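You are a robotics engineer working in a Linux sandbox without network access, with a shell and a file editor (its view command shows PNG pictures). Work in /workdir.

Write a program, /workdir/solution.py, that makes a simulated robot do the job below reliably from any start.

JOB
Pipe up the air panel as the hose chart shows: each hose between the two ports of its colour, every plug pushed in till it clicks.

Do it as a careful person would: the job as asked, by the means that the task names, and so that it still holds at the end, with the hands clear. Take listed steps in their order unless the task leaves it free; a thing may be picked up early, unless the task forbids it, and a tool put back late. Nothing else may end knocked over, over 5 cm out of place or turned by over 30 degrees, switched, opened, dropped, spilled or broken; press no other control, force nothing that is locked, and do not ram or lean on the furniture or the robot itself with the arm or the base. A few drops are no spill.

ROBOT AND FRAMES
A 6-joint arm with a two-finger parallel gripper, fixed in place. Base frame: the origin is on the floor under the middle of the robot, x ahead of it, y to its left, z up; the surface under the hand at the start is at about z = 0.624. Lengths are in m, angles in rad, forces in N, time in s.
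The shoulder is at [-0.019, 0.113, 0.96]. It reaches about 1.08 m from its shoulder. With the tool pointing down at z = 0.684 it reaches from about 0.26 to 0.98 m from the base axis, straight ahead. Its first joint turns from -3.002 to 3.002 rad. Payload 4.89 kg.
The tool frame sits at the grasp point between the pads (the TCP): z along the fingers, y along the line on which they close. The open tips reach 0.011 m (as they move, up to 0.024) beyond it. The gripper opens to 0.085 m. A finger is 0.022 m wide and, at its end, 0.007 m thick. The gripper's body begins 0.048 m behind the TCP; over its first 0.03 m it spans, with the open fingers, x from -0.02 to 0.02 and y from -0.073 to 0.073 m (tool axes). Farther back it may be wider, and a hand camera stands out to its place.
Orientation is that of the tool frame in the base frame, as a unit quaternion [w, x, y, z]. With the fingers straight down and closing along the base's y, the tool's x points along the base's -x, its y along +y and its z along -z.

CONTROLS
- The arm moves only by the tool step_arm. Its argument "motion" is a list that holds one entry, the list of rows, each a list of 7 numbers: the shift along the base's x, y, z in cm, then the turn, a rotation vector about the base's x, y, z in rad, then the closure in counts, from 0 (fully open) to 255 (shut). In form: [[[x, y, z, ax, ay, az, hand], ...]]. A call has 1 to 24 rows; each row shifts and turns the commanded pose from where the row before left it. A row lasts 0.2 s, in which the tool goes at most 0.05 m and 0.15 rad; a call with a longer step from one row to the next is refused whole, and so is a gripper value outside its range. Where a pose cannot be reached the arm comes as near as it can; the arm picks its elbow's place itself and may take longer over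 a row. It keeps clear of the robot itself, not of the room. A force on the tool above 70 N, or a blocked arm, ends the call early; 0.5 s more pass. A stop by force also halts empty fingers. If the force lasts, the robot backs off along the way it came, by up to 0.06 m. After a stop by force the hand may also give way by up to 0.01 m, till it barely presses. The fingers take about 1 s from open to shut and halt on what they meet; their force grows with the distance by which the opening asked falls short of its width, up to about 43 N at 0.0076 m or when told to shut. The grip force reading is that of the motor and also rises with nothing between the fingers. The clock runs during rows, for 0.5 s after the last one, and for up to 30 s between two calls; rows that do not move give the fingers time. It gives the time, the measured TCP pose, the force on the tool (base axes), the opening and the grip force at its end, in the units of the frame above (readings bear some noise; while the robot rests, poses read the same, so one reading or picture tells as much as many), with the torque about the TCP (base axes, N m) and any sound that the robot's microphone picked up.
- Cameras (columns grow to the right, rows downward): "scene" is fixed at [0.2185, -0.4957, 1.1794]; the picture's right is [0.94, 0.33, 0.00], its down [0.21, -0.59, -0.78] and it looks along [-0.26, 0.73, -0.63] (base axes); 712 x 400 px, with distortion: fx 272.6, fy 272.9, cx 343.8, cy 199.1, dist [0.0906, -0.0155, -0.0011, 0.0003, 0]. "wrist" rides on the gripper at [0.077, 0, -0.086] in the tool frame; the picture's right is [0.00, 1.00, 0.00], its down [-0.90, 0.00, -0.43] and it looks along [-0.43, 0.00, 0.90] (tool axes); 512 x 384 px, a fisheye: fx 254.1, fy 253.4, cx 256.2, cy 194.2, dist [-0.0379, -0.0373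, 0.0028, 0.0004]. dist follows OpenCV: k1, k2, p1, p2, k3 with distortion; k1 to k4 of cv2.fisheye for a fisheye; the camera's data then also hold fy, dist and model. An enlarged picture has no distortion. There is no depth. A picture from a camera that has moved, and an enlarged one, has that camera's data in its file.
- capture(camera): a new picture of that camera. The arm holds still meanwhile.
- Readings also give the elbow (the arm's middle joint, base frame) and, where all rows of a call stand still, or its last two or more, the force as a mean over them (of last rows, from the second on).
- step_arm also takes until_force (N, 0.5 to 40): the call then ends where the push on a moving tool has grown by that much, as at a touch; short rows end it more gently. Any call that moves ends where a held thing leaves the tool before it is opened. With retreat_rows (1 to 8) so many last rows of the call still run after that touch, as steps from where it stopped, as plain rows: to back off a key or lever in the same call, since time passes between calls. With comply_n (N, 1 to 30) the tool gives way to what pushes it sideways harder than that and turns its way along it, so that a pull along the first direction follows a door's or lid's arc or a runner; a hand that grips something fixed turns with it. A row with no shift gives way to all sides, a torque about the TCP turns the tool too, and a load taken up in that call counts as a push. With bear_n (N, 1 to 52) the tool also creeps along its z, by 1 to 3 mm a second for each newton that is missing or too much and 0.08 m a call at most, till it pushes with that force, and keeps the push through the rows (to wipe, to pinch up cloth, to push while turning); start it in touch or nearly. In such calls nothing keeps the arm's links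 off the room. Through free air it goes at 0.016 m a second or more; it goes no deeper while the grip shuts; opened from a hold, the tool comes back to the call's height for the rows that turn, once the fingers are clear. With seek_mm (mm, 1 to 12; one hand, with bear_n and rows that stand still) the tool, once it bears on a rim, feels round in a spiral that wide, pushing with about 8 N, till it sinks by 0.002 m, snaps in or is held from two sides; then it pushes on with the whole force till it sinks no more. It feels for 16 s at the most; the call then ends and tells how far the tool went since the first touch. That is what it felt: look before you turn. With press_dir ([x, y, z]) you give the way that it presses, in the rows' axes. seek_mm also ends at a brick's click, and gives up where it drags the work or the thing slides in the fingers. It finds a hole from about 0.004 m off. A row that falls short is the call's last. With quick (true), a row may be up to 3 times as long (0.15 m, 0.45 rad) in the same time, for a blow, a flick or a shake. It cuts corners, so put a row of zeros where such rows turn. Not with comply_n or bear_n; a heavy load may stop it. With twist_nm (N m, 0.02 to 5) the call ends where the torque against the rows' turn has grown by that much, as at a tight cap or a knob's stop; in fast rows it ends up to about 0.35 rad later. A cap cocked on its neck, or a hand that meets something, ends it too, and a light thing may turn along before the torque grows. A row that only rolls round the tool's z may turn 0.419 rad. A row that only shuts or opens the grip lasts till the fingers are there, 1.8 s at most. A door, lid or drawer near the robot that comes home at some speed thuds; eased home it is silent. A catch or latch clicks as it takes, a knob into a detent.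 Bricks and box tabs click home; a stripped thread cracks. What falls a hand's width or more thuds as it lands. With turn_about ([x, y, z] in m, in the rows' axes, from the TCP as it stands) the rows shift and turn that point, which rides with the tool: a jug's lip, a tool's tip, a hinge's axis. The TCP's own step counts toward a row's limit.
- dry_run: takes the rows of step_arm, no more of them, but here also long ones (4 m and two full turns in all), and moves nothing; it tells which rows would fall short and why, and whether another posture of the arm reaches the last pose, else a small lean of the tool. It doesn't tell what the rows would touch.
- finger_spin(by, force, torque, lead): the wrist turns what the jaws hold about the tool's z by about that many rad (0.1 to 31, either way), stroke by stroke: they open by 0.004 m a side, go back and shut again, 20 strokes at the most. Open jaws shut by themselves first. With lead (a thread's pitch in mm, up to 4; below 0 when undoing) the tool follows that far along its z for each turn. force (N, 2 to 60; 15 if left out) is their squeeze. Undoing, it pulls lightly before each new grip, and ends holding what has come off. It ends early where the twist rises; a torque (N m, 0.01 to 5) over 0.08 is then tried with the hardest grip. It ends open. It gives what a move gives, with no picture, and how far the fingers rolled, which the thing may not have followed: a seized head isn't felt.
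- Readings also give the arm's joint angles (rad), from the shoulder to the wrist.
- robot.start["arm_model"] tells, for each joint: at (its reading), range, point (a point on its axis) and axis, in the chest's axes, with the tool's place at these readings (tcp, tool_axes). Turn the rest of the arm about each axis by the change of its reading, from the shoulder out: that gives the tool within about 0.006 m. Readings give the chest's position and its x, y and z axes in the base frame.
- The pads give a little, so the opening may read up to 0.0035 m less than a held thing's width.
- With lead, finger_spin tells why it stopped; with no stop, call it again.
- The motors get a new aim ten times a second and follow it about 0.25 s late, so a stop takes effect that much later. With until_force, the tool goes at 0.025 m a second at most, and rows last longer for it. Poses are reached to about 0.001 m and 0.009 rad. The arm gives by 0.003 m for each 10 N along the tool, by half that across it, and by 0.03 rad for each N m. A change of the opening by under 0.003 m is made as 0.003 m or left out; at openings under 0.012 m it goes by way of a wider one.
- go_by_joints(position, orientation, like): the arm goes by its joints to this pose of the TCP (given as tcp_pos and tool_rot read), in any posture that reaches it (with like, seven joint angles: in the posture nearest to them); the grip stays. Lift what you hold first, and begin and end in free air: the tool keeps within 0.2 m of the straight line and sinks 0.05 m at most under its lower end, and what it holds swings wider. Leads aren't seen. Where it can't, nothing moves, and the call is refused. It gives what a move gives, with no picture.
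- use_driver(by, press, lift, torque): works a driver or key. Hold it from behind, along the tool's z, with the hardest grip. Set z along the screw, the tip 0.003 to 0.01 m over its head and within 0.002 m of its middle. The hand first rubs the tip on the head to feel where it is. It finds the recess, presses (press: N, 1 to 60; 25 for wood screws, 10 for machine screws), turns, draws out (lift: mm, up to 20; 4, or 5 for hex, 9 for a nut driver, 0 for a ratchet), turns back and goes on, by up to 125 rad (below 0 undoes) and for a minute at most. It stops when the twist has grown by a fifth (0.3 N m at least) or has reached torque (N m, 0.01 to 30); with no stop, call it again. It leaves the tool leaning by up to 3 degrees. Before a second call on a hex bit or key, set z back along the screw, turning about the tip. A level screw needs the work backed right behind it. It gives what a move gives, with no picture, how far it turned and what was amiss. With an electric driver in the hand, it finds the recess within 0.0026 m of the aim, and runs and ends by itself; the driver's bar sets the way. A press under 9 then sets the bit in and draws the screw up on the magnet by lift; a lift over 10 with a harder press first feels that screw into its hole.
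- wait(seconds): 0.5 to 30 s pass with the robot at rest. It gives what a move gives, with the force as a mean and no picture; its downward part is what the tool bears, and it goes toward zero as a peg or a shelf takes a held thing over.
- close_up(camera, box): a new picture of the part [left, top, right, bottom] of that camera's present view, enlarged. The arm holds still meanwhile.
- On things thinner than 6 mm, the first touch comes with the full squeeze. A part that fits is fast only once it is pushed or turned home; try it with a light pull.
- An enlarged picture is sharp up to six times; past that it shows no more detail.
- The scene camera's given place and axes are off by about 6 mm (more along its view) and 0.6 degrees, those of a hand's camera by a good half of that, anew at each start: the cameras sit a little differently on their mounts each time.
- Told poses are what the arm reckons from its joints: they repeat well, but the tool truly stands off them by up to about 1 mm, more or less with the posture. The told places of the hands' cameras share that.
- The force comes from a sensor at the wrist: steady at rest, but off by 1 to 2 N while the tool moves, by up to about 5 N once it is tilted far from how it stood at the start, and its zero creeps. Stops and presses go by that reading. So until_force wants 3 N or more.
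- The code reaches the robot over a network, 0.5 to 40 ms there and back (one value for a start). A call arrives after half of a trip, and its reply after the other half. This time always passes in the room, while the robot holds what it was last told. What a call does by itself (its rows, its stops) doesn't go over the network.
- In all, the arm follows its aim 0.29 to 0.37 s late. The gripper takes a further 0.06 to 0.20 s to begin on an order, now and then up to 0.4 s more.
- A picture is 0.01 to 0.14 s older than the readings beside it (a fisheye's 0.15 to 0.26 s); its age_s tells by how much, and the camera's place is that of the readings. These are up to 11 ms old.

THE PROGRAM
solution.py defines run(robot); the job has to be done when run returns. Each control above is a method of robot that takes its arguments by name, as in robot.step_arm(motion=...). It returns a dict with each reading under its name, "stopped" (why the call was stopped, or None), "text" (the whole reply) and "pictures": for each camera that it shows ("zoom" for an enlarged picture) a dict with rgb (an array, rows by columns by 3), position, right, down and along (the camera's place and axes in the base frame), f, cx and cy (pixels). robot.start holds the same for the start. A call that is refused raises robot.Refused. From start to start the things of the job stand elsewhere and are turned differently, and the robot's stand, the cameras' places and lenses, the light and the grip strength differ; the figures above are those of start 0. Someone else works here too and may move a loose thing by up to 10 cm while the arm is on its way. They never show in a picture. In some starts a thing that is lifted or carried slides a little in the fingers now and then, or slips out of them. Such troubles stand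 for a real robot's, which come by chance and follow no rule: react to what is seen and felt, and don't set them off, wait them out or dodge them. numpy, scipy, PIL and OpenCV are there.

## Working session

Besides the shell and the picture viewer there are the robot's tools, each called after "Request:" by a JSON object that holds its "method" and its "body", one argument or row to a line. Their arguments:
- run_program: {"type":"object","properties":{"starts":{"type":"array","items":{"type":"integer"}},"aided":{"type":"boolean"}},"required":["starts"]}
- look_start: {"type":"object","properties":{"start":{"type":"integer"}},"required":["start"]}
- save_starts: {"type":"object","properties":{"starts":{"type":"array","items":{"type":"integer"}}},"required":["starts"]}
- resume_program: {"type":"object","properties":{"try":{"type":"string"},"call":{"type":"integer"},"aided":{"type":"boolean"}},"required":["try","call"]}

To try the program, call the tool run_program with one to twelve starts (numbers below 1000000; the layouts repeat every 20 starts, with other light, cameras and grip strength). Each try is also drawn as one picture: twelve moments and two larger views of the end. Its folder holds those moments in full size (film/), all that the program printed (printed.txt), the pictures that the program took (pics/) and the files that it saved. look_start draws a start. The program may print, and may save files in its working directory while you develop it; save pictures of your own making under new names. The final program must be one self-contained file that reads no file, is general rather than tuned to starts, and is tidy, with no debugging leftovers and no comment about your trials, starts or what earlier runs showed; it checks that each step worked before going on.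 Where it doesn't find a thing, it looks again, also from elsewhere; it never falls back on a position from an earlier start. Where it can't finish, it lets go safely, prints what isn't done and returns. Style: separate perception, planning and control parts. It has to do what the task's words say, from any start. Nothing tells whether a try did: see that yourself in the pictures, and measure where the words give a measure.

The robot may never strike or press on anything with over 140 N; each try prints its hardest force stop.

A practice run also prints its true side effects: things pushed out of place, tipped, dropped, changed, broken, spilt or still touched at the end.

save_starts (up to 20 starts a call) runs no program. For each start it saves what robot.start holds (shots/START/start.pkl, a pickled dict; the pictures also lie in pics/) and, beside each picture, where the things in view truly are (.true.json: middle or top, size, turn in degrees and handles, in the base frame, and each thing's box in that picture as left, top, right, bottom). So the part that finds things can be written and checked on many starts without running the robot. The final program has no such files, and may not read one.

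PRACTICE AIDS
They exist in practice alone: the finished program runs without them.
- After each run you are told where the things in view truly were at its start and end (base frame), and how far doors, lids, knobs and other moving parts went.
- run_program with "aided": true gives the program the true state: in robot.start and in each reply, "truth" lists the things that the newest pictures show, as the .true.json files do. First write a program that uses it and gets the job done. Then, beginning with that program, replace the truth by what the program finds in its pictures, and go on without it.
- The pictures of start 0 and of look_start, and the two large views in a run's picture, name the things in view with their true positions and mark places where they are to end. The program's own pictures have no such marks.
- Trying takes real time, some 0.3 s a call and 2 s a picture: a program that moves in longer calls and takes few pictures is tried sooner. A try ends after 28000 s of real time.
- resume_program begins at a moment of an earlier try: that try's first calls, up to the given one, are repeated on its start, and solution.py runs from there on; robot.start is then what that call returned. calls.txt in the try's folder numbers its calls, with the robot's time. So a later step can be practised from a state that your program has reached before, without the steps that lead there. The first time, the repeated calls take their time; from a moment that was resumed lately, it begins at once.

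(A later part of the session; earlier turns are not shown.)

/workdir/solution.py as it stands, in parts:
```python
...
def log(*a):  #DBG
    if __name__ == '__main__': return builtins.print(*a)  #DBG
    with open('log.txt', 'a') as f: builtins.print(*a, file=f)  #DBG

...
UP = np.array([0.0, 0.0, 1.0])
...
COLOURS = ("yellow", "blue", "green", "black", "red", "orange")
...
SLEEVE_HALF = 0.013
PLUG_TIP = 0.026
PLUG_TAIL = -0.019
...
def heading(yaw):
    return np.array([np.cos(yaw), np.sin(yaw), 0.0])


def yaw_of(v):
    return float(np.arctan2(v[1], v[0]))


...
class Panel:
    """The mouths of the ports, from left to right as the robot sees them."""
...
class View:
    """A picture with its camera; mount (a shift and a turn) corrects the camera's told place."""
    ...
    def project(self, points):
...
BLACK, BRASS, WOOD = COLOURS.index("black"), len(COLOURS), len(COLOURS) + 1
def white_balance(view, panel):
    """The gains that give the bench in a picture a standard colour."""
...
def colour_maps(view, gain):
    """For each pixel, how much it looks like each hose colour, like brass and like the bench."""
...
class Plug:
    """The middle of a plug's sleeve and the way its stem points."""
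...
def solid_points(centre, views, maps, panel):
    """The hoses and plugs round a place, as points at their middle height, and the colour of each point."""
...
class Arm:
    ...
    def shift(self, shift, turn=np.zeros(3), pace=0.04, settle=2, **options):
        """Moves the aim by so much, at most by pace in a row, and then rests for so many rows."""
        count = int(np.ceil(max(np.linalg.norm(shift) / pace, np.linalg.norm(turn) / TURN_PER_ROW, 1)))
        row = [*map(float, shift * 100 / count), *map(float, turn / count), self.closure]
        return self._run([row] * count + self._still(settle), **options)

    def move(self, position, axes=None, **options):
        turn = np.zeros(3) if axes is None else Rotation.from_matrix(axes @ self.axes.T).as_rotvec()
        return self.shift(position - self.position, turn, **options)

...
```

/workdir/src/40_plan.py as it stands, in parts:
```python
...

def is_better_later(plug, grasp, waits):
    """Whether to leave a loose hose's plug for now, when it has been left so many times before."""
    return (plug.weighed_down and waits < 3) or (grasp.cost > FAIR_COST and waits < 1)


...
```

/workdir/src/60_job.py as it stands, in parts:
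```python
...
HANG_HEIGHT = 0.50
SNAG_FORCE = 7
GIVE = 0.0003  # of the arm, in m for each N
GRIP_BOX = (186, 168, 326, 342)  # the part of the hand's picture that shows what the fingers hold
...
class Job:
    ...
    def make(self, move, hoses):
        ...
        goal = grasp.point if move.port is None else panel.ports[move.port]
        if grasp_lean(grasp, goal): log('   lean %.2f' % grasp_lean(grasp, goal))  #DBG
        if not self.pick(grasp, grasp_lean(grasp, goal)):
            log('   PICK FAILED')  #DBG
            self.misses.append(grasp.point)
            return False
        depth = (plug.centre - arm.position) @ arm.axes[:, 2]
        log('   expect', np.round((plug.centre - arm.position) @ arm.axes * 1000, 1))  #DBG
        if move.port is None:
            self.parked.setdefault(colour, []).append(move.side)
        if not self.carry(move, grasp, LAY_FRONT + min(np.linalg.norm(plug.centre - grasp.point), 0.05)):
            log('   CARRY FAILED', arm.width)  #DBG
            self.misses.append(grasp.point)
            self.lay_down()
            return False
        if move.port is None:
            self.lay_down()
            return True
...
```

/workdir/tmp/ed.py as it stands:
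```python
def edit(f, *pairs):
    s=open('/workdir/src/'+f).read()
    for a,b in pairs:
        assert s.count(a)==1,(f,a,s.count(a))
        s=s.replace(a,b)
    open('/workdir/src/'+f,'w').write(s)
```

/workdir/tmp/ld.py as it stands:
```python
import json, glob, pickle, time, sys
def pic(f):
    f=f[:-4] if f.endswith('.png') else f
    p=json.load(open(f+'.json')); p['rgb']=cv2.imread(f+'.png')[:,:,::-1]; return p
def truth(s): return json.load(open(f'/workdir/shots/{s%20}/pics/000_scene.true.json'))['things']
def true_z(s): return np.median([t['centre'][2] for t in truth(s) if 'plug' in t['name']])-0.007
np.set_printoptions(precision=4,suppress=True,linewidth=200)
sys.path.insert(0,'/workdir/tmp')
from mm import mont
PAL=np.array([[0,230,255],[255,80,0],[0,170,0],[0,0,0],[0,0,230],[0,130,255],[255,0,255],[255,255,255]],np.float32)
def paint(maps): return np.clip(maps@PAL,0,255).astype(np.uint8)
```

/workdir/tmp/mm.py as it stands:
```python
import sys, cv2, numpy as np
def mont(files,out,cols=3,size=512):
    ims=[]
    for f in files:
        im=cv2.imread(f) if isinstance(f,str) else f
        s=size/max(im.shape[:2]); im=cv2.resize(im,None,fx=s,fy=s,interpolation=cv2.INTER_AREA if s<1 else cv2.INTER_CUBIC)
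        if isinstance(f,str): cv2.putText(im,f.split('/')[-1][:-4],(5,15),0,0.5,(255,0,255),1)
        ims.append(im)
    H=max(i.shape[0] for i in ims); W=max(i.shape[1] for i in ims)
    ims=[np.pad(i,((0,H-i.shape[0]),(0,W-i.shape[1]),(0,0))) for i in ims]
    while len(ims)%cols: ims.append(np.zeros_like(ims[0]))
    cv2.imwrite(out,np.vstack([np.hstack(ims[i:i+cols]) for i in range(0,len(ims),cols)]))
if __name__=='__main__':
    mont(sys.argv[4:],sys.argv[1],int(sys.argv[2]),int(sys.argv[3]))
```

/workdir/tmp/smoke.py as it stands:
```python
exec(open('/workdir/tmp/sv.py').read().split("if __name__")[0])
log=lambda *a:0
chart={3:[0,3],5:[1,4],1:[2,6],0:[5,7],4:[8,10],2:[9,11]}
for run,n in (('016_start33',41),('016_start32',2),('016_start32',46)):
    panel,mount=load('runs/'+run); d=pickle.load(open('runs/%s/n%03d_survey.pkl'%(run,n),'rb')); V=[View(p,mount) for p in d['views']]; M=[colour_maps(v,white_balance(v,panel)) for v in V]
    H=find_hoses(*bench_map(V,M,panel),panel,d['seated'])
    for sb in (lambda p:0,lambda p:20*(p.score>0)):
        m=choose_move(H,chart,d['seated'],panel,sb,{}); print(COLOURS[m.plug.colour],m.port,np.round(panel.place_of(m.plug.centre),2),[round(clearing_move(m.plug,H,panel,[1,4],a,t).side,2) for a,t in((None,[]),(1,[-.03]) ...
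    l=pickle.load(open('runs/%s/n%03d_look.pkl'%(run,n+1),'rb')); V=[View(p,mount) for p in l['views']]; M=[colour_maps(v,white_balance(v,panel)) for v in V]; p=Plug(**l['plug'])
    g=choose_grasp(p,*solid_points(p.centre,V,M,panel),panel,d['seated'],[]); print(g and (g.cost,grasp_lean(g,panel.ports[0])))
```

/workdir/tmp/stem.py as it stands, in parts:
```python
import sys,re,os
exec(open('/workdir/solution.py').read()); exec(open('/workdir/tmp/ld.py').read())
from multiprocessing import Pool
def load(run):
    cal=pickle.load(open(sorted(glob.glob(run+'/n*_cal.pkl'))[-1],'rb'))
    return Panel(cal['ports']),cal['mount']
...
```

View /workdir/tmp/o.png

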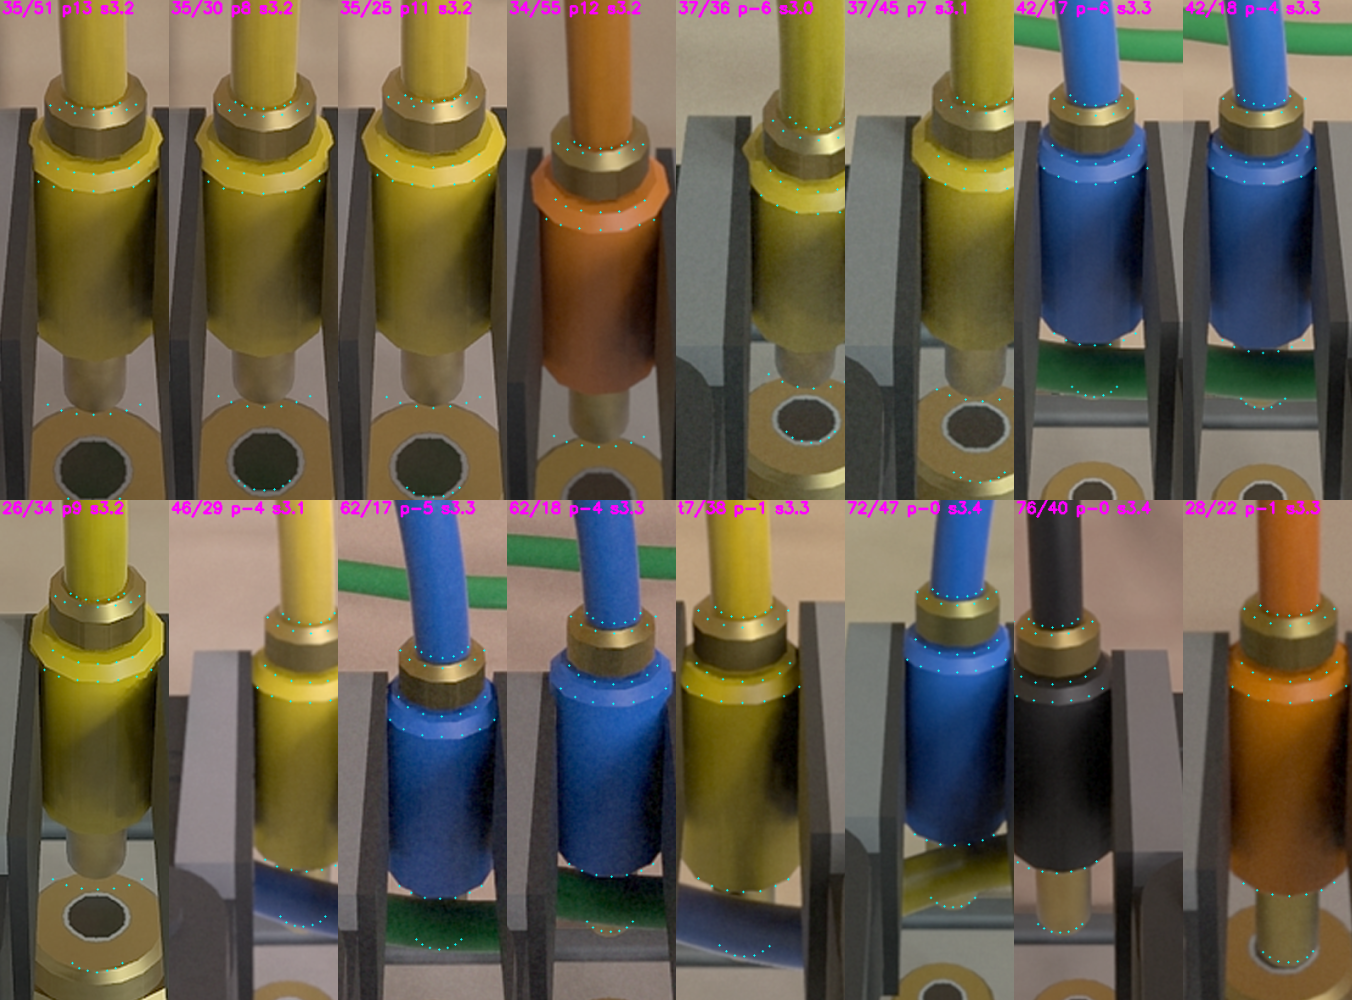

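```bash
cd /workdir && cat > tmp/pin.py <<'EOF'
import sys,re,os
exec(open('/workdir/solution.py').read()); exec(open('/workdir/tmp/ld.py').read())
def load(run):
    cal=pickle.load(open(sorted(glob.glob(run+'/n*_cal.pkl'))[-1],'rb'))
    return Panel(cal['ports']),cal['mount']
ims=[]
for a in sys.argv[1:]:
    run,n=a.split(':'); run='runs/'+run; panel,mount=load(run); n=int(n)
    while not os.path.exists(run+'/n%03d_look.pkl'%n): n-=1
    d=pickle.load(open(run+'/n%03d_look.pkl'%n,'rb')); vs=[View(p,mount) for p in d['views']]
    plug=Plug(**d['plug']); maps=[colour_maps(v,white_balance(v,panel)) for v in vs]
    pts,cols=solid_points(plug.centre-0.02*plug.axis,vs,maps,panel)
    o=pts-plug.centre; al=o@plug.axis; ac=o@plug.across
    m=(al>SLEEVE_HALF)&(al<PLUG_TIP+0.002)&(abs(ac)<0.004)&(cols!=BRASS)
    print(a,n,COLOURS[plug.colour],[(COLOURS[c],int((m&(cols==c)).sum()),np.round(1000*np.median(o[m&(cols==c),2]),1)) for c in set(cols[m])])
    im=np.ascontiguousarray(vs[0].rgb[:,:,::-1]); p=vs[0].project(plug.centre).astype(int); cv2.circle(im,tuple(p),3,(255,0,255),-1)
    cv2.putText(im,a,(2,15),0,0.6,(255,0,255),2); ims.append(im)
mont(ims,'tmp/o.png',3,400)
EOF
python3 tmp/pin.py 017_start42:17 020_start62:17 029_start102:17 029_start1046:29 013_start7:38 020_start72:47
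```

```text
017_start42:17 16 blue [('green', 49, np.float64(-1.1))]
020_start62:17 16 blue [('green', 42, np.float64(-1.0))]
029_start102:17 16 blue [('green', 43, np.float64(4.2))]
029_start1046:29 28 yellow [('yellow', 1, np.float64(-10.3)), ('blue', 33, np.float64(-1.3))]
013_start7:38 37 yellow [('yellow', 1, np.float64(2.0)), ('blue', 55, np.float64(8.0))]
020_start72:47 46 blue [('yellow', 37, np.float64(8.0))]
```

View /workdir/tmp/o.png

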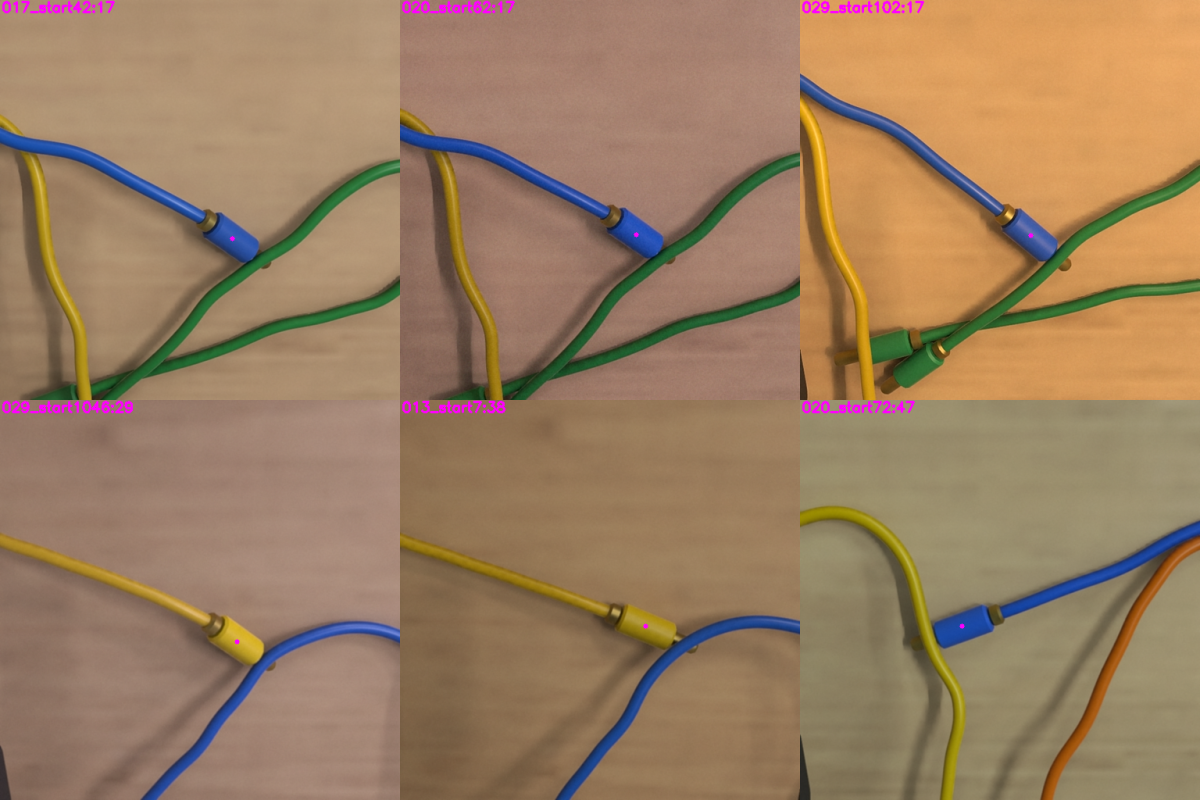

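```bash
cd /workdir && cat > tmp/pin2.py <<'EOF'
import sys,re,os
exec(open('/workdir/solution.py').read()); exec(open('/workdir/tmp/ld.py').read())
from multiprocessing import Pool
def load(run):
    cal=pickle.load(open(sorted(glob.glob(run+'/n*_cal.pkl'))[-1],'rb'))
    return Panel(cal['ports']),cal['mount']
def work(run):
    out=[]
    try: panel,mount=load(run)
    except Exception: return out
    for f in sorted(glob.glob(run+'/n*_look.pkl')):
        d=pickle.load(open(f,'rb')); vs=[View(p,mount) for p in d['views']]
        plug=Plug(**d['plug']); e=Plug(**d['expected']); maps=[colour_maps(v,white_balance(v,panel)) for v in vs]
        pts,cols=solid_points(e.centre-0.02*e.axis,vs,maps,panel)
        out.append((f,d['plug'],pts.astype(np.float32),cols.astype(np.int8)))
    return out
if __name__=='__main__':
    runs=[r for r in sorted(glob.glob('runs/0*')) if int(r[5:8])>=17]
    with Pool(2) as p: R=sum(p.map(work,runs,1),[])
    pickle.dump(R,open('tmp/pin.pkl','wb')); print(len(R))
EOF
time OMP_NUM_THREADS=1 python3 tmp/pin2.py
```

```text
644
real	1m13.988s
user	2m3.148s
sys	0m18.687s
```

```bash
cd /workdir && cat > tmp/pin3.py <<'EOF'
import sys,re,os
exec(open('/workdir/solution.py').read()); exec(open('/workdir/tmp/ld.py').read())
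R=pickle.load(open('tmp/pin.pkl','rb')); rows=[]
for f,p,pts,cols in R:
    plug=Plug(**p)
    if plug.score==0: continue
    o=pts-plug.centre; al=o@plug.axis; ac=o@plug.across
    own=(cols==BRASS)|((cols==plug.colour)&(al<SLEEVE_HALF+0.004))
    m=(al>PLUG_TAIL)&(al<PLUG_TIP+0.002)&(abs(ac)<0.004)&~own&(o[:,2]>-0.005)
    run=f.rsplit('/',1)[0]; n=int(f.rsplit('/',1)[1][1:4])
    blk=open(run+'/log.txt').read().split('   look %d\n'%n)[1].split('\nsurvey')[0]
    if m.sum()>2 and 'PUT OFF' not in blk: rows.append((m.sum(),run[5:],n,COLOURS[plug.colour],COLOURS[np.bincount(cols[m]).argmax()],1000*np.median(al[m]),1000*np.median(o[m,2]),re.search(r' r (\d)',blk)[1],' '.join(re.findall(r'CLEARING|MISSED|REGRIP|\w+ FAILED|snap|thud',blk))[:60]))
for r in sorted(rows,reverse=True): print('%d %s:%d %s under %s along %.0f z %.0f r%s %s'%r)
EOF
python3 tmp/pin3.py
```

```text
119 020_start69:31 yellow under blue along 14 z 29 r7 snap
111 020_start91:22 green under red along 9 z 29 r7 PICK FAILED
106 029_start102:60 green under blue along 9 z 17 r7 CARRY FAILED
98 017_start52:40 blue under green along 20 z 26 r7 CARRY FAILED
91 020_start69:29 yellow under blue along -1 z 23 r7 CARRY FAILED
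88 029_start1112:44 red under green along 2 z 23 r7 snap
81 018_start64:60 blue under green along 20 z 5 r3 CLEARING PICK FAILED
76 020_start75:28 orange under black along 17 z 16 r3 CLEARING thud
76 018_start71:50 orange under blue along 22 z 8 r7 snap
75 029_start1118:38 orange under black along 10 z 13 r3 CLEARING
72 018_start63:53 orange under black along 13 z 12 r3 CLEARING thud
60 018_start61:40 orange under black along 12 z 10 r3 CLEARING thud
59 020_start68:35 green under blue along 23 z 38 r7 
58 020_start62:16 blue under green along 15 z 2 r7 REGRIP MISSED REGRIP snap
58 018_start71:37 yellow under black along 21 z 22 r7 thud
56 017_start52:42 blue under green along 17 z 29 r7 CARRY FAILED
55 017_start42:16 blue under green along 15 z 2 r7 REGRIP MISSED snap
52 020_start72:43 blue under orange along 24 z 29 r7 snap
51 018_start71:34 blue under red along 9 z 17 r7 snap
51 018_start64:88 blue under red along 17 z 26 r7 CARRY FAILED
50 029_start102:41 orange under black along 5 z 13 r3 CLEARING thud
50 018_start64:76 blue under green along 25 z 7 r3 CLEARING PICK FAILED
49 029_start102:16 blue under green along 16 z 4 r7 REGRIP MISSED REGRIP MISSED MISSED MISSED MISSED MISSED MISS
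48 020_start87:24 yellow under blue along 17 z 5 r7 snap
48 020_start69:34 yellow under red along 16 z 3 r7 MISSED snap
47 017_start52:44 blue under green along 12 z 27 r7 CARRY FAILED
46 029_start102:64 green under blue along 25 z 9 r3 CLEARING PICK FAILED
46 018_start64:82 blue under red along 12 z 23 r7 CARRY FAILED
44 029_start1119:34 yellow under orange along 16 z 4 r7 snap
43 029_start1046:28 yellow under blue along 15 z 2 r7 MISSED snap
41 020_start78:39 orange under black along 2 z 9 r3 CLEARING thud
38 020_start72:46 blue under yellow along 15 z 8 r7 snap
36 019_start84:31 black under yellow along 19 z 2 r7 snap
35 029_start1024:40 orange under black along 16 z 5 r7 snap
30 020_start87:32 orange under blue along 26 z 7 r7 snap
30 019_start84:37 orange under yellow along 17 z 2 r7 snap
29 019_start84:34 black under yellow along 20 z 2 r7 snap
24 020_start72:40 yellow under orange along 26 z 26 r7 snap
23 029_start1096:6 yellow under black along 21 z 2 r3 CLEARING thud
22 019_start84:40 orange under yellow along 19 z -1 r7 snap
21 018_start73:14 green under orange along 27 z -0 r7 snap
19 029_start1088:33 green under blue along -18 z 29 r7 CARRY FAILED thud
19 018_start76:30 blue under yellow along 19 z 2 r7 snap
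19 018_start60:10 red under orange along 27 z 2 r3 CLEARING
18 019_start84:8 red under yellow along 19 z -1 r7 snap
17 018_start76:36 orange under yellow along 18 z 2 r7 snap
16 029_start1075:28 orange under black along 25 z 19 r7 snap
16 019_start84:14 green under yellow along 17 z 2 r7 snap
15 018_start76:42 black under yellow along 22 z -1 r7 snap
15 018_start76:13 red under yellow along 20 z 2 r7 snap
15 018_start60:8 red under orange along 26 z 2 r7 PICK FAILED
14 029_start1075:31 red under yellow along 19 z 2 r7 snap
14 029_start102:27 blue under green along 25 z 32 r3 CLEARING thud
14 019_start81:20 green under black along 27 z 2 r3 CLEARING PICK FAILED
14 019_start81:16 green under black along 26 z 2 r3 CLEARING PICK FAILED
13 019_start81:22 green under black along 27 z 2 r7 PICK FAILED
13 019_start81:18 green under black along 27 z 2 r3 CLEARING PICK FAILED
13 018_start76:19 green under yellow along -18 z 5 r7 snap
12 029_start1088:41 green under orange along 27 z 32 r7 snap
12 020_start91:38 yellow under red along 27 z 35 r7 snap
12 020_start62:47 orange under yellow along 18 z 2 r7 snap
12 019_start84:20 yellow under yellow along 21 z 2 r7 snap
12 018_start67:14 blue under red along 24 z -2 r7 snap
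11 029_start1112:16 black under blue along 26 z 1 r7 snap
11 029_start1075:14 black under yellow along 21 z 2 r7 snap
11 018_start76:22 green under yellow along -16 z 2 r7 snap
11 018_start73:38 orange under black along 26 z 2 r7 snap
10 029_start1046:32 black under orange along 27 z 2 r7 snap
9 020_start62:23 black under yellow along 19 z 2 r7 snap
9 018_start76:39 black under yellow along -17 z 2 r7 snap
9 018_start71:30 blue under yellow along -10 z 52 r3 CLEARING
9 018_start64:100 blue under blue along 26 z 36 r7 snap
8 018_start76:16 red under orange along -17 z 2 r7 snap
8 018_start76:11 orange under yellow along -17 z 2 r7 
8 018_start65:11 blue under yellow along 21 z -1 r7 snap
7 029_start1075:6 blue under yellow along 18 z -1 r7 snap
7 029_start1027:28 black under yellow along 20 z 2 r7 snap
7 020_start62:38 green under yellow along -14 z -1 r7 snap
7 019_start84:3 black under yellow along 18 z 2 r7 
7 018_start67:26 black under yellow along 16 z 2 r7 snap
6 029_start1112:10 orange under yellow along 27 z 5 r7 snap
6 019_start84:25 blue under yellow along 21 z -1 r7 snap
6 019_start84:5 red under yellow along -15 z 2 r7 snap
6 018_start76:33 orange under yellow along -17 z 2 r7 snap
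6 018_start76:6 yellow under black along 27 z 5 r3 CLEARING thud
6 018_start71:47 orange under green along 26 z 31 r7 snap
6 018_start71:28 blue under yellow along 5 z 1 r7 CARRY FAILED
5 019_start84:11 green under yellow along -18 z 2 r7 snap
5 018_start67:48 red under yellow along 21 z 2 r3 CLEARING
5 018_start67:41 orange under yellow along 13 z 4 r7 snap
4 029_start1096:16 red under orange along -19 z 2 r7 snap
4 020_start66:19 blue under black along -14 z 2 r7 snap
4 020_start62:31 red under orange along -19 z 2 r7 snap
4 018_start76:27 blue under yellow along -17 z 2 r7 snap
4 018_start73:5 red under orange along -16 z 2 r7 snap
4 018_start70:8 red under yellow along 16 z 2 r7 snap
4 018_start65:44 black under yellow along 19 z 2 r7 snap
4 018_start65:14 blue under yellow along 2 z 3 r7 snap
4 018_start64:23 blue under black along -14 z 4 r7 snap
4 018_start63:8 red under orange along -3 z 4 r7 snap
4 017_start42:13 blue under black along -14 z 5 r7 snap
3 029_start1088:6 blue under black along -14 z 5 r7 snap
3 029_start1075:34 red under orange along -19 z 2 r7 snap
3 029_start1046:10 red under orange along 12 z 5 r7 snap
3 029_start1046:7 red under orange along -14 z 5 r7 snap
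3 029_start1024:8 red under orange along -19 z 2 r7 snap
3 029_start102:29 blue under black along -14 z 5 r7 snap
3 020_start87:18 blue under black along 13 z 5 r7 snap
3 020_start75:3 blue under black along -14 z 5 r7 snap
3 020_start66:10 red under orange along -19 z 2 r7 snap
3 020_start62:41 green under yellow along -15 z 7 r7 snap
3 020_start62:20 black under yellow along -17 z 2 r7 snap
3 020_start62:13 blue under yellow along 18 z 2 r7 snap
3 018_start79:44 red under orange along -19 z 2 r7 snap
3 018_start76:25 black under yellow along -16 z 2 r7 
3 018_start71:32 blue under black along -15 z 5 r3 CLEARING
3 018_start70:5 red under orange along -19 z 2 r7 snap
3 018_start65:41 black under yellow along -17 z 20 r7 snap
3 018_start65:29 red under orange along -18 z 2 r7 snap
3 018_start64:8 red under orange along 13 z 5 r7 snap
3 018_start63:29 blue under black along -14 z 5 r7 snap
```

```bash
cd /workdir && cp -r src tmp/src_029 && cat > tmp/e.py <<'EOF'
exec(open('/workdir/tmp/ed.py').read())
edit('40_plan.py',('''def is_better_later(''','''def is_overlaid(plug, points, colours):
    """Whether a hose passes over a plug's front half, so that lifting the plug would take it along on the stem."""
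    along, across, above = np.array([plug.axis, plug.across, UP]) @ (points - plug.centre).T
    own = (colours == BRASS) | ((colours == plug.colour) & (along < SLEEVE_HALF + 0.004))
    over = (along > 0) & (along < PLUG_TIP + 0.002) & (np.abs(across) < 0.004) & (above > -0.005)
    return plug.score > 0 and (over & ~own).sum() > 24


def is_better_later('''))
edit('60_job.py',('''        if move.port is None:
            self.parked.setdefault''','''        if is_overlaid(plug, points, colours):
            log('   DRAW OUT')  #DBG
            arm.shift(-DRAW_OUT * heading(yaw_of(grasp.axis)) + 0.002 * UP, pace=0.005, until_force=SNAG_FORCE)
        if move.port is None:
            self.parked.setdefault'''),('''SNAG_FORCE = 7
''','''DRAW_OUT = 0.035
SNAG_FORCE = 7
'''))
EOF
python3 tmp/e.py && ./build.sh && python3 tmp/smoke.py 2>&1 | tail -3; grep -n "DRAW_OUT\|is_overlaid" solution.py
```

```text
unused []
orange 4 [0.02 0.02 0.01] [np.float64(0.04), np.float64(-0.07)]
yellow None [-0.27  0.3   0.  ] [np.float64(0.44), np.float64(-0.11)]
(np.float64(25.40050795730895), np.float64(0.14086952575022943))
693:def is_overlaid(plug, points, colours):
1010:DRAW_OUT = 0.035
1281:        if is_overlaid(plug, points, colours):
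1283:            arm.shift(-DRAW_OUT * heading(yaw_of(grasp.axis)) + 0.002 * UP, pace=0.005, until_force=SNAG_FORCE)
```

Request:
{"method": "run_program", "body": {
  "starts": [102,42,62,1046,52,69,64,72,87,71]
}}

```text
start 102: the program ran to its end; ended at 1220 s after 665 calls; force stops 0; side effects: none; picture: runs/030_start102/film.png
truly, at the start (base frame, m): yellow hose middle [0.278, 0.707, 0.633]; yellow plug middle [0.385, 0.793, 0.636], turned -65.0 degrees; yellow plug middle [0.412, 0.735, 0.636], turned -65.0 degrees; blue hose middle [0.421, 0.507, 0.634]; blue plug middle [0.418, 0.645, 0.636], turned -13.0 degrees; blue plug middle [0.477, 0.629, 0.636], turned -10.0 degrees; green hose middle [0.478, 0.452, 0.634]; green plug middle [0.516, 0.572, 0.636], turned -34.0 degrees; green plug middle [0.566, 0.566, 0.636], turned -28.0 degrees; black hose middle [0.559, 0.415, 0.633]; black plug middle [0.622, 0.537, 0.636], turned -41.0 degrees; black plug middle [0.67, 0.494, 0.636], turned -41.0 degrees; red hose middle [0.616, 0.328, 0.634]; red plug middle [0.698, 0.433, 0.636], turned -48.0 degrees; red plug middle [0.709, 0.419, 0.636], turned -36.0 degrees; orange hose middle [0.693, 0.303, 0.635]
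truly, at the end (base frame, m): yellow hose middle [0.552, 0.525, 0.665]; yellow plug middle [0.618, 0.632, 0.674], turned -44.0 degrees; yellow plug middle [0.698, 0.556, 0.674], turned -45.0 degrees; blue hose middle [0.499, 0.583, 0.662]; blue plug middle [0.489, 0.757, 0.674], turned -42.0 degrees; blue plug middle [0.669, 0.584, 0.674], turned -46.0 degrees; green hose middle [0.712, 0.363, 0.656]; green plug middle [0.849, 0.411, 0.674], turned 136.0 degrees; green plug middle [0.756, 0.501, 0.674], turned 136.0 degrees; black hose middle [0.397, 0.667, 0.655]; black plug middle [0.431, 0.812, 0.674], turned -43.0 degrees; black plug middle [0.539, 0.709, 0.674], turned -45.0 degrees; red hose middle [0.676, 0.397, 0.656]; red plug middle [0.806, 0.452, 0.674], turned 136.0 degrees; red plug middle [0.727, 0.529, 0.674], turned 136.0 degrees; orange hose middle [0.435, 0.631, 0.66]
Done: every plug clicked into its port and is seen there.
rounds 15

start 42: the program ran to its end; ended at 1415 s after 796 calls; force stops 0; side effects: none; picture: runs/030_start42/film.png
truly, at the start (base frame, m): yellow hose middle [0.278, 0.707, 0.632]; yellow plug middle [0.385, 0.793, 0.635], turned -65.0 degrees; yellow plug middle [0.412, 0.735, 0.635], turned -65.0 degrees; blue hose middle [0.42, 0.507, 0.633]; blue plug middle [0.418, 0.645, 0.635], turned -13.0 degrees; blue plug middle [0.477, 0.629, 0.635], turned -10.0 degrees; green hose middle [0.478, 0.452, 0.633]; green plug middle [0.516, 0.572, 0.635], turned -34.0 degrees; green plug middle [0.566, 0.566, 0.635], turned -28.0 degrees; black hose middle [0.559, 0.415, 0.632]; black plug middle [0.622, 0.537, 0.635], turned -41.0 degrees; black plug middle [0.67, 0.494, 0.635], turned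 -41.0 degrees; red hose middle [0.615, 0.328, 0.633]; red plug middle [0.698, 0.433, 0.635], turned -48.0 degrees; red plug middle [0.709, 0.419, 0.635], turned -36.0 degrees; orange hose middle [0.693, 0.303, 0.633]
truly, at the end (base frame, m): yellow hose middle [0.569, 0.499, 0.651]; yellow plug middle [0.618, 0.633, 0.673], turned -43.0 degrees; yellow plug middle [0.698, 0.557, 0.673], turned -44.0 degrees; blue hose middle [0.497, 0.586, 0.653]; blue plug middle [0.489, 0.757, 0.673], turned -42.0 degrees; blue plug middle [0.668, 0.584, 0.673], turned -46.0 degrees; green hose middle [0.71, 0.366, 0.659]; green plug middle [0.849, 0.411, 0.673], turned 136.0 degrees; green plug middle [0.755, 0.501, 0.673], turned 136.0 degrees; black hose middle [0.396, 0.668, 0.652]; black plug middle [0.431, 0.813, 0.673], turned -43.0 degrees; black plug middle [0.539, 0.709, 0.673], turned -44.0 degrees; red hose middle [0.677, 0.396, 0.655]; red plug middle [0.806, 0.453, 0.673], turned 136.0 degrees; red plug middle [0.727, 0.529, 0.673], turned 137.0 degrees; orange hose middle [0.437, 0.63, 0.655]
Done: every plug clicked into its port and is seen there.
rounds 21

start 62: the program ran to its end; ended at 1468 s after 817 calls; force stops 0; side effects: none; picture: runs/030_start62/film.png
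truly, at the start (base frame, m): yellow hose middle [0.278, 0.707, 0.632]; yellow plug middle [0.385, 0.793, 0.635], turned -65.0 degrees; yellow plug middle [0.412, 0.735, 0.635], turned -65.0 degrees; blue hose middle [0.421, 0.507, 0.634]; blue plug middle [0.418, 0.645, 0.635], turned -13.0 degrees; blue plug middle [0.477, 0.629, 0.635], turned -10.0 degrees; green hose middle [0.478, 0.452, 0.634]; green plug middle [0.516, 0.572, 0.636], turned -34.0 degrees; green plug middle [0.566, 0.566, 0.635], turned -28.0 degrees; black hose middle [0.559, 0.415, 0.632]; black plug middle [0.622, 0.537, 0.635], turned -41.0 degrees; black plug middle [0.67, 0.494, 0.635], turned -41.0 degrees; red hose middle [0.616, 0.328, 0.634]; red plug middle [0.698, 0.433, 0.635], turned -48.0 degrees; red plug middle [0.709, 0.419, 0.635], turned -36.0 degrees; orange hose middle [0.693, 0.303, 0.634]
truly, at the end (base frame, m): yellow hose middle [0.568, 0.5, 0.651]; yellow plug middle [0.619, 0.632, 0.673], turned -43.0 degrees; yellow plug middle [0.698, 0.556, 0.673], turned -44.0 degrees; blue hose middle [0.498, 0.585, 0.654]; blue plug middle [0.489, 0.757, 0.673], turned -42.0 degrees; blue plug middle [0.668, 0.584, 0.673], turned -46.0 degrees; green hose middle [0.715, 0.361, 0.657]; green plug middle [0.849, 0.411, 0.673], turned 136.0 degrees; green plug middle [0.756, 0.501, 0.673], turned 136.0 degrees; black hose middle [0.396, 0.668, 0.653]; black plug middle [0.431, 0.812, 0.673], turned -43.0 degrees; black plug middle [0.539, 0.709, 0.673], turned -45.0 degrees; red hose middle [0.676, 0.397, 0.655]; red plug middle [0.806, 0.452, 0.673], turned 136.0 degrees; red plug middle [0.727, 0.529, 0.673], turned 136.0 degrees; orange hose middle [0.436, 0.632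, 0.655]
Done: every plug clicked into its port and is seen there.
rounds 21

start 1046: the program ran to its end; ended at 1158 s after 645 calls; force stops 0; side effects: none; picture: runs/030_start1046/film.png
truly, at the start (base frame, m): yellow hose middle [0.256, 0.495, 0.621]; yellow plug middle [0.338, 0.605, 0.624], turned -50.0 degrees; yellow plug middle [0.379, 0.556, 0.624], turned -50.0 degrees; blue hose middle [0.339, 0.274, 0.621]; blue plug middle [0.399, 0.404, 0.624], turned -40.0 degrees; blue plug middle [0.474, 0.322, 0.624], turned -56.0 degrees; green hose middle [0.43, 0.298, 0.622]; green plug middle [0.466, 0.431, 0.624], turned -30.0 degrees; green plug middle [0.534, 0.392, 0.624], turned -34.0 degrees; black hose middle [0.487, 0.255, 0.624]; black plug middle [0.59, 0.337, 0.624], turned 142.0 degrees; black plug middle [0.567, 0.367, 0.624], turned 133.0 degrees; red hose middle [0.541, 0.173, 0.621]; red plug middle [0.656, 0.231, 0.624], turned -79.0 degrees; red plug middle [0.675, 0.205, 0.624], turned -65.0 degrees; orange hose middle [0.731, -0.009, 0.621]
truly, at the end (base frame, m): yellow hose middle [0.516, 0.282, 0.642]; yellow plug middle [0.571, 0.413, 0.662], turned -46.0 degrees; yellow plug middle [0.648, 0.335, 0.662], turned -46.0 degrees; blue hose middle [0.449, 0.371, 0.64]; blue plug middle [0.447, 0.543, 0.662], turned -45.0 degrees; blue plug middle [0.62, 0.363, 0.662], turned -48.0 degrees; green hose middle [0.655, 0.14, 0.643]; green plug middle [0.703, 0.277, 0.662], turned -45.0 degrees; green plug middle [0.793, 0.183, 0.662], turned -47.0 degrees; black hose middle [0.349, 0.458, 0.645]; black plug middle [0.495, 0.493, 0.662], turned 133.0 degrees; black plug middle [0.391, 0.601, 0.662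], turned 134.0 degrees; red hose middle [0.621, 0.175, 0.64]; red plug middle [0.676, 0.306, 0.662], turned -46.0 degrees; red plug middle [0.752, 0.227, 0.662], turned -46.0 degrees; orange hose middle [0.392, 0.418, 0.641]
Done: every plug clicked into its port and is seen there.
rounds 14

start 52: the program ran to its end; ended at 1348 s after 778 calls; force stops 0; side effects: none; picture: runs/030_start52/film.png
truly, at the start (base frame, m): yellow hose middle [0.233, 0.712, 0.616]; yellow plug middle [0.302, 0.831, 0.619], turned -44.0 degrees; yellow plug middle [0.349, 0.787, 0.619], turned -44.0 degrees; blue hose middle [0.366, 0.572, 0.616]; blue plug middle [0.389, 0.707, 0.619], turned -24.0 degrees; blue plug middle [0.448, 0.681, 0.619], turned -24.0 degrees; green hose middle [0.462, 0.539, 0.616]; green plug middle [0.508, 0.665, 0.619], turned -35.0 degrees; green plug middle [0.559, 0.638, 0.619], turned -32.0 degrees; black hose middle [0.492, 0.438, 0.617]; black plug middle [0.583, 0.533, 0.619], turned 142.0 degrees; black plug middle [0.61, 0.484, 0.621], turned 102.0 degrees; red hose middle [0.636, 0.343, 0.618]; red plug middle [0.669, 0.473, 0.619], turned -26.0 degrees; red plug middle [0.701, 0.458, 0.619], turned -15.0 degrees; orange hose middle [0.673, 0.278, 0.617]
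truly, at the end (base frame, m): yellow hose middle [0.53, 0.531, 0.639]; yellow plug middle [0.569, 0.677, 0.657], turned -46.0 degrees; yellow plug middle [0.643, 0.596, 0.657], turned -45.0 degrees; blue hose middle [0.444, 0.637, 0.641]; blue plug middle [0.446, 0.809, 0.657], turned -45.0 degrees; blue plug middle [0.616, 0.626, 0.657], turned -48.0 degrees; green hose middle [0.646, 0.403, 0.637]; green plug middle [0.698, 0.538, 0.657], turned -47.0 degrees; green plug middle [0.786, 0.443, 0.657], turned -48.0 degrees; black hose middle [0.35, 0.723, 0.639]; black plug middle [0.493, 0.758, 0.657], turned 132.0 degrees; black plug middle [0.391, 0.867, 0.657], turned 134.0 degrees; red hose middle [0.606, 0.451, 0.639]; red plug middle [0.746, 0.487, 0.657], turned 133.0 degrees; red plug middle [0.671, 0.567, 0.657], turned 133.0 degrees; orange hose middle [0.388, 0.685, 0.636]
Done: every plug clicked into its port and is seen there.
rounds 20

start 69: the program ran to its end; ended at 1228 s after 651 calls; force stops 0; side effects: none; picture: runs/030_start69/film.png
truly, at the start (base frame, m): yellow hose middle [0.182, 0.558, 0.633]; yellow plug middle [0.23, 0.688, 0.633], turned -32.0 degrees; yellow plug middle [0.279, 0.653, 0.633], turned -33.0 degrees; blue hose middle [0.23, 0.605, 0.63]; blue plug middle [0.287, 0.735, 0.633], turned -35.0 degrees; blue plug middle [0.326, 0.692, 0.633], turned -30.0 degrees; green hose middle [0.26, 0.566, 0.633]; green plug middle [0.381, 0.62, 0.633], turned -78.0 degrees; green plug middle [0.391, 0.596, 0.633], turned -66.0 degrees; black hose middle [0.44, 0.383, 0.633]; black plug middle [0.459, 0.522, 0.633], turned -18.0 degrees; black plug middle [0.498, 0.499, 0.633], turned -13.0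 degrees; red hose middle [0.49, 0.343, 0.633]; red plug middle [0.554, 0.458, 0.633], turned -42.0 degrees; red plug middle [0.581, 0.441, 0.633], turned -30.0 degrees; orange hose middle [0.512, 0.316, 0.634]
truly, at the end (base frame, m): yellow hose middle [0.435, 0.495, 0.653]; yellow plug middle [0.47, 0.635, 0.671], turned -39.0 degrees; yellow plug middle [0.556, 0.566, 0.671], turned -39.0 degrees; blue hose middle [0.354, 0.577, 0.649]; blue plug middle [0.329, 0.746, 0.671], turned -37.0 degrees; blue plug middle [0.524, 0.591, 0.671], turned -40.0 degrees; green hose middle [0.589, 0.374, 0.652]; green plug middle [0.619, 0.517, 0.671], turned -38.0 degrees; green plug middle [0.72, 0.436, 0.671], turned -39.0 degrees; black hose middle [0.246, 0.648, 0.652]; black plug middle [0.266, 0.796, 0.671], turned -39.0 degrees; black plug middle [0.384, 0.703, 0.671], turned -39.0 degrees; red hose middle [0.551, 0.404, 0.65]; red plug middle [0.587, 0.541, 0.671], turned -38.0 degrees; red plug middle [0.673, 0.473, 0.671], turned -39.0 degrees; orange hose middle [0.29, 0.616, 0.651]
Done: every plug clicked into its port and is seen there.
rounds 14

start 64: the program ran to its end; ended at 1240 s after 665 calls; force stops 0; side effects: none; picture: runs/030_start64/film.png
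truly, at the start (base frame, m): yellow hose middle [0.099, 0.594, 0.633]; yellow plug middle [0.207, 0.679, 0.636], turned -65.0 degrees; yellow plug middle [0.234, 0.621, 0.636], turned -65.0 degrees; blue hose middle [0.223, 0.449, 0.635]; blue plug middle [0.324, 0.547, 0.636], turned -61.0 degrees; blue plug middle [0.366, 0.455, 0.636], turned -74.0 degrees; green hose middle [0.317, 0.433, 0.633]; green plug middle [0.384, 0.554, 0.636], turned -43.0 degrees; green plug middle [0.437, 0.502, 0.636], turned -46.0 degrees; black hose middle [0.431, 0.319, 0.634]; black plug middle [0.447, 0.455, 0.636], turned -20.0 degrees; black plug middle [0.512, 0.432, 0.636], turned -23.0 degrees; red hose middle [0.409, 0.298, 0.637]; red plug middle [0.512, 0.375, 0.636], turned 131.0 degrees; red plug middle [0.54, 0.314, 0.636], turned 95.0 degrees; orange hose middle [0.567, 0.19, 0.633]
truly, at the end (base frame, m): yellow hose middle [0.437, 0.425, 0.653]; yellow plug middle [0.493, 0.555, 0.674], turned -46.0 degrees; yellow plug middle [0.568, 0.476, 0.674], turned -47.0 degrees; blue hose middle [0.37, 0.515, 0.655]; blue plug middle [0.541, 0.505, 0.674], turned 132.0 degrees; blue plug middle [0.37, 0.686, 0.674], turned 135.0 degrees; green hose middle [0.574, 0.281, 0.655]; green plug middle [0.624, 0.417, 0.674], turned -46.0 degrees; green plug middle [0.713, 0.323, 0.674], turned -47.0 degrees; black hose middle [0.273, 0.6, 0.654]; black plug middle [0.315, 0.744, 0.674], turned -46.0 degrees; black plug middle [0.417, 0.636, 0.674], turned -47.0 degrees; red hose middle [0.54, 0.316, 0.653]; red plug middle [0.596, 0.446, 0.674], turned -46.0 degrees; red plug middle [0.671, 0.367, 0.674], turned -47.0 degrees; orange hose middle [0.312, 0.562, 0.656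]
Done: every plug clicked into its port and is seen there.
rounds 15

start 72: the program ran to its end; ended at 1590 s after 863 calls; force stops 0; side effects: none; picture: runs/030_start72/film.png
truly, at the start (base frame, m): yellow hose middle [0.233, 0.712, 0.627]; yellow plug middle [0.302, 0.831, 0.63], turned -44.0 degrees; yellow plug middle [0.349, 0.787, 0.63], turned -44.0 degrees; blue hose middle [0.366, 0.572, 0.627]; blue plug middle [0.389, 0.707, 0.63], turned -24.0 degrees; blue plug middle [0.448, 0.681, 0.63], turned -24.0 degrees; green hose middle [0.462, 0.539, 0.627]; green plug middle [0.508, 0.665, 0.63], turned -35.0 degrees; green plug middle [0.559, 0.638, 0.63], turned -32.0 degrees; black hose middle [0.492, 0.438, 0.628]; black plug middle [0.583, 0.533, 0.63], turned 142.0 degrees; black plug middle [0.61, 0.484, 0.632], turned 102.0 degrees; red hose middle [0.636, 0.343, 0.628]; red plug middle [0.669, 0.473, 0.63], turned -26.0 degrees; red plug middle [0.701, 0.458, 0.63], turned -15.0 degrees; orange hose middle [0.673, 0.278, 0.628]
truly, at the end (base frame, m): yellow hose middle [0.521, 0.538, 0.648]; yellow plug middle [0.568, 0.677, 0.668], turned -46.0 degrees; yellow plug middle [0.643, 0.596, 0.668], turned -46.0 degrees; blue hose middle [0.438, 0.656, 0.654]; blue plug middle [0.445, 0.808, 0.667], turned -47.0 degrees; blue plug middle [0.616, 0.626, 0.668], turned -47.0 degrees; green hose middle [0.646, 0.403, 0.648]; green plug middle [0.698, 0.538, 0.668], turned -47.0 degrees; green plug middle [0.786, 0.443, 0.668], turned -48.0 degrees; black hose middle [0.422, 0.704, 0.667]; black plug middle [0.493, 0.757, 0.668], turned 134.0 degrees; black plug middle [0.392, 0.867, 0.668], turned 136.0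 degrees; red hose middle [0.597, 0.462, 0.649]; red plug middle [0.745, 0.487, 0.667], turned 131.0 degrees; red plug middle [0.67, 0.567, 0.667], turned 132.0 degrees; orange hose middle [0.389, 0.685, 0.643]
Done: every plug clicked into its port and is seen there.
rounds 22

start 87: the program ran to its end; ended at 1199 s after 656 calls; force stops 0; side effects: none; picture: runs/030_start87/film.png
truly, at the start (base frame, m): yellow hose middle [0.165, 0.563, 0.625]; yellow plug middle [0.169, 0.7, 0.628], turned -15.0 degrees; yellow plug middle [0.231, 0.684, 0.628], turned -15.0 degrees; blue hose middle [0.198, 0.486, 0.628]; blue plug middle [0.264, 0.592, 0.63], turned 157.0 degrees; blue plug middle [0.307, 0.562, 0.628], turned 119.0 degrees; green hose middle [0.297, 0.41, 0.625]; green plug middle [0.38, 0.517, 0.628], turned -50.0 degrees; green plug middle [0.416, 0.477, 0.628], turned -50.0 degrees; black hose middle [0.383, 0.379, 0.625]; black plug middle [0.477, 0.478, 0.628], turned -58.0 degrees; black plug middle [0.512, 0.424, 0.628], turned -57.0 degrees; red hose middle [0.504, 0.266, 0.627]; red plug middle [0.573, 0.388, 0.628], turned -41.0 degrees; red plug middle [0.612, 0.343, 0.628], turned -39.0 degrees; orange hose middle [0.501, 0.17, 0.628]
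truly, at the end (base frame, m): yellow hose middle [0.456, 0.4, 0.646]; yellow plug middle [0.494, 0.537, 0.666], turned -38.0 degrees; yellow plug middle [0.58, 0.469, 0.666], turned -39.0 degrees; blue hose middle [0.377, 0.48, 0.648]; blue plug middle [0.548, 0.494, 0.666], turned 140.0 degrees; blue plug middle [0.353, 0.649, 0.666], turned 144.0 degrees; green hose middle [0.612, 0.278, 0.645]; green plug middle [0.642, 0.419, 0.666], turned -38.0 degrees; green plug middle [0.744, 0.339, 0.666], turned -39.0 degrees; black hose middle [0.269, 0.551, 0.645]; black plug middle [0.29, 0.698, 0.666], turned -37.0 degrees; black plug middle [0.407, 0.606, 0.666], turned -39.0 degrees; red hose middle [0.572, 0.309, 0.652]; red plug middle [0.697, 0.376, 0.666], turned 142.0 degrees; red plug middle [0.611, 0.444, 0.666], turned 142.0 degrees; orange hose middle [0.312, 0.519, 0.647]
Done: every plug clicked into its port and is seen there.
rounds 15

start 71: the program ran to its end; ended at 1563 s after 843 calls; force stops 0; side effects: none; picture: runs/030_start71/film.png
truly, at the start (base frame, m): yellow hose middle [0.35, 0.469, 0.619]; yellow plug middle [0.319, 0.61, 0.62], turned 2.0 degrees; yellow plug middle [0.42, 0.591, 0.62], turned -18.0 degrees; blue hose middle [0.378, 0.382, 0.618]; blue plug middle [0.471, 0.481, 0.622], turned -53.0 degrees; blue plug middle [0.501, 0.438, 0.62], turned -52.0 degrees; green hose middle [0.404, 0.48, 0.621]; green plug middle [0.527, 0.542, 0.619], turned -74.0 degrees; green plug middle [0.538, 0.486, 0.62], turned -76.0 degrees; black hose middle [0.52, 0.323, 0.617]; black plug middle [0.585, 0.444, 0.62], turned -41.0 degrees; black plug middle [0.633, 0.402, 0.62], turned -41.0 degrees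; red hose middle [0.588, 0.187, 0.617]; red plug middle [0.635, 0.318, 0.62], turned -29.0 degrees; red plug middle [0.669, 0.289, 0.62], turned -24.0 degrees; orange hose middle [0.658, 0.075, 0.618]
truly, at the end (base frame, m): yellow hose middle [0.579, 0.369, 0.637]; yellow plug middle [0.635, 0.498, 0.658], turned -45.0 degrees; yellow plug middle [0.713, 0.419, 0.658], turned -46.0 degrees; blue hose middle [0.531, 0.47, 0.649]; blue plug middle [0.684, 0.448, 0.658], turned -47.0 degrees; blue plug middle [0.509, 0.625, 0.658], turned 136.0 degrees; green hose middle [0.723, 0.224, 0.64]; green plug middle [0.769, 0.362, 0.658], turned -45.0 degrees; green plug middle [0.86, 0.27, 0.658], turned -46.0 degrees; black hose middle [0.414, 0.538, 0.636]; black plug middle [0.453, 0.682, 0.657], turned -44.0 degrees; black plug middle [0.558, 0.576, 0.657], turned -46.0 degrees; red hose middle [0.687, 0.26, 0.636]; red plug middle [0.741, 0.391, 0.658], turned -45.0 degrees; red plug middle [0.818, 0.313, 0.658], turned -46.0 degrees; orange hose middle [0.454, 0.5, 0.645]
Done: every plug clicked into its port and is seen there.
rounds 21
```

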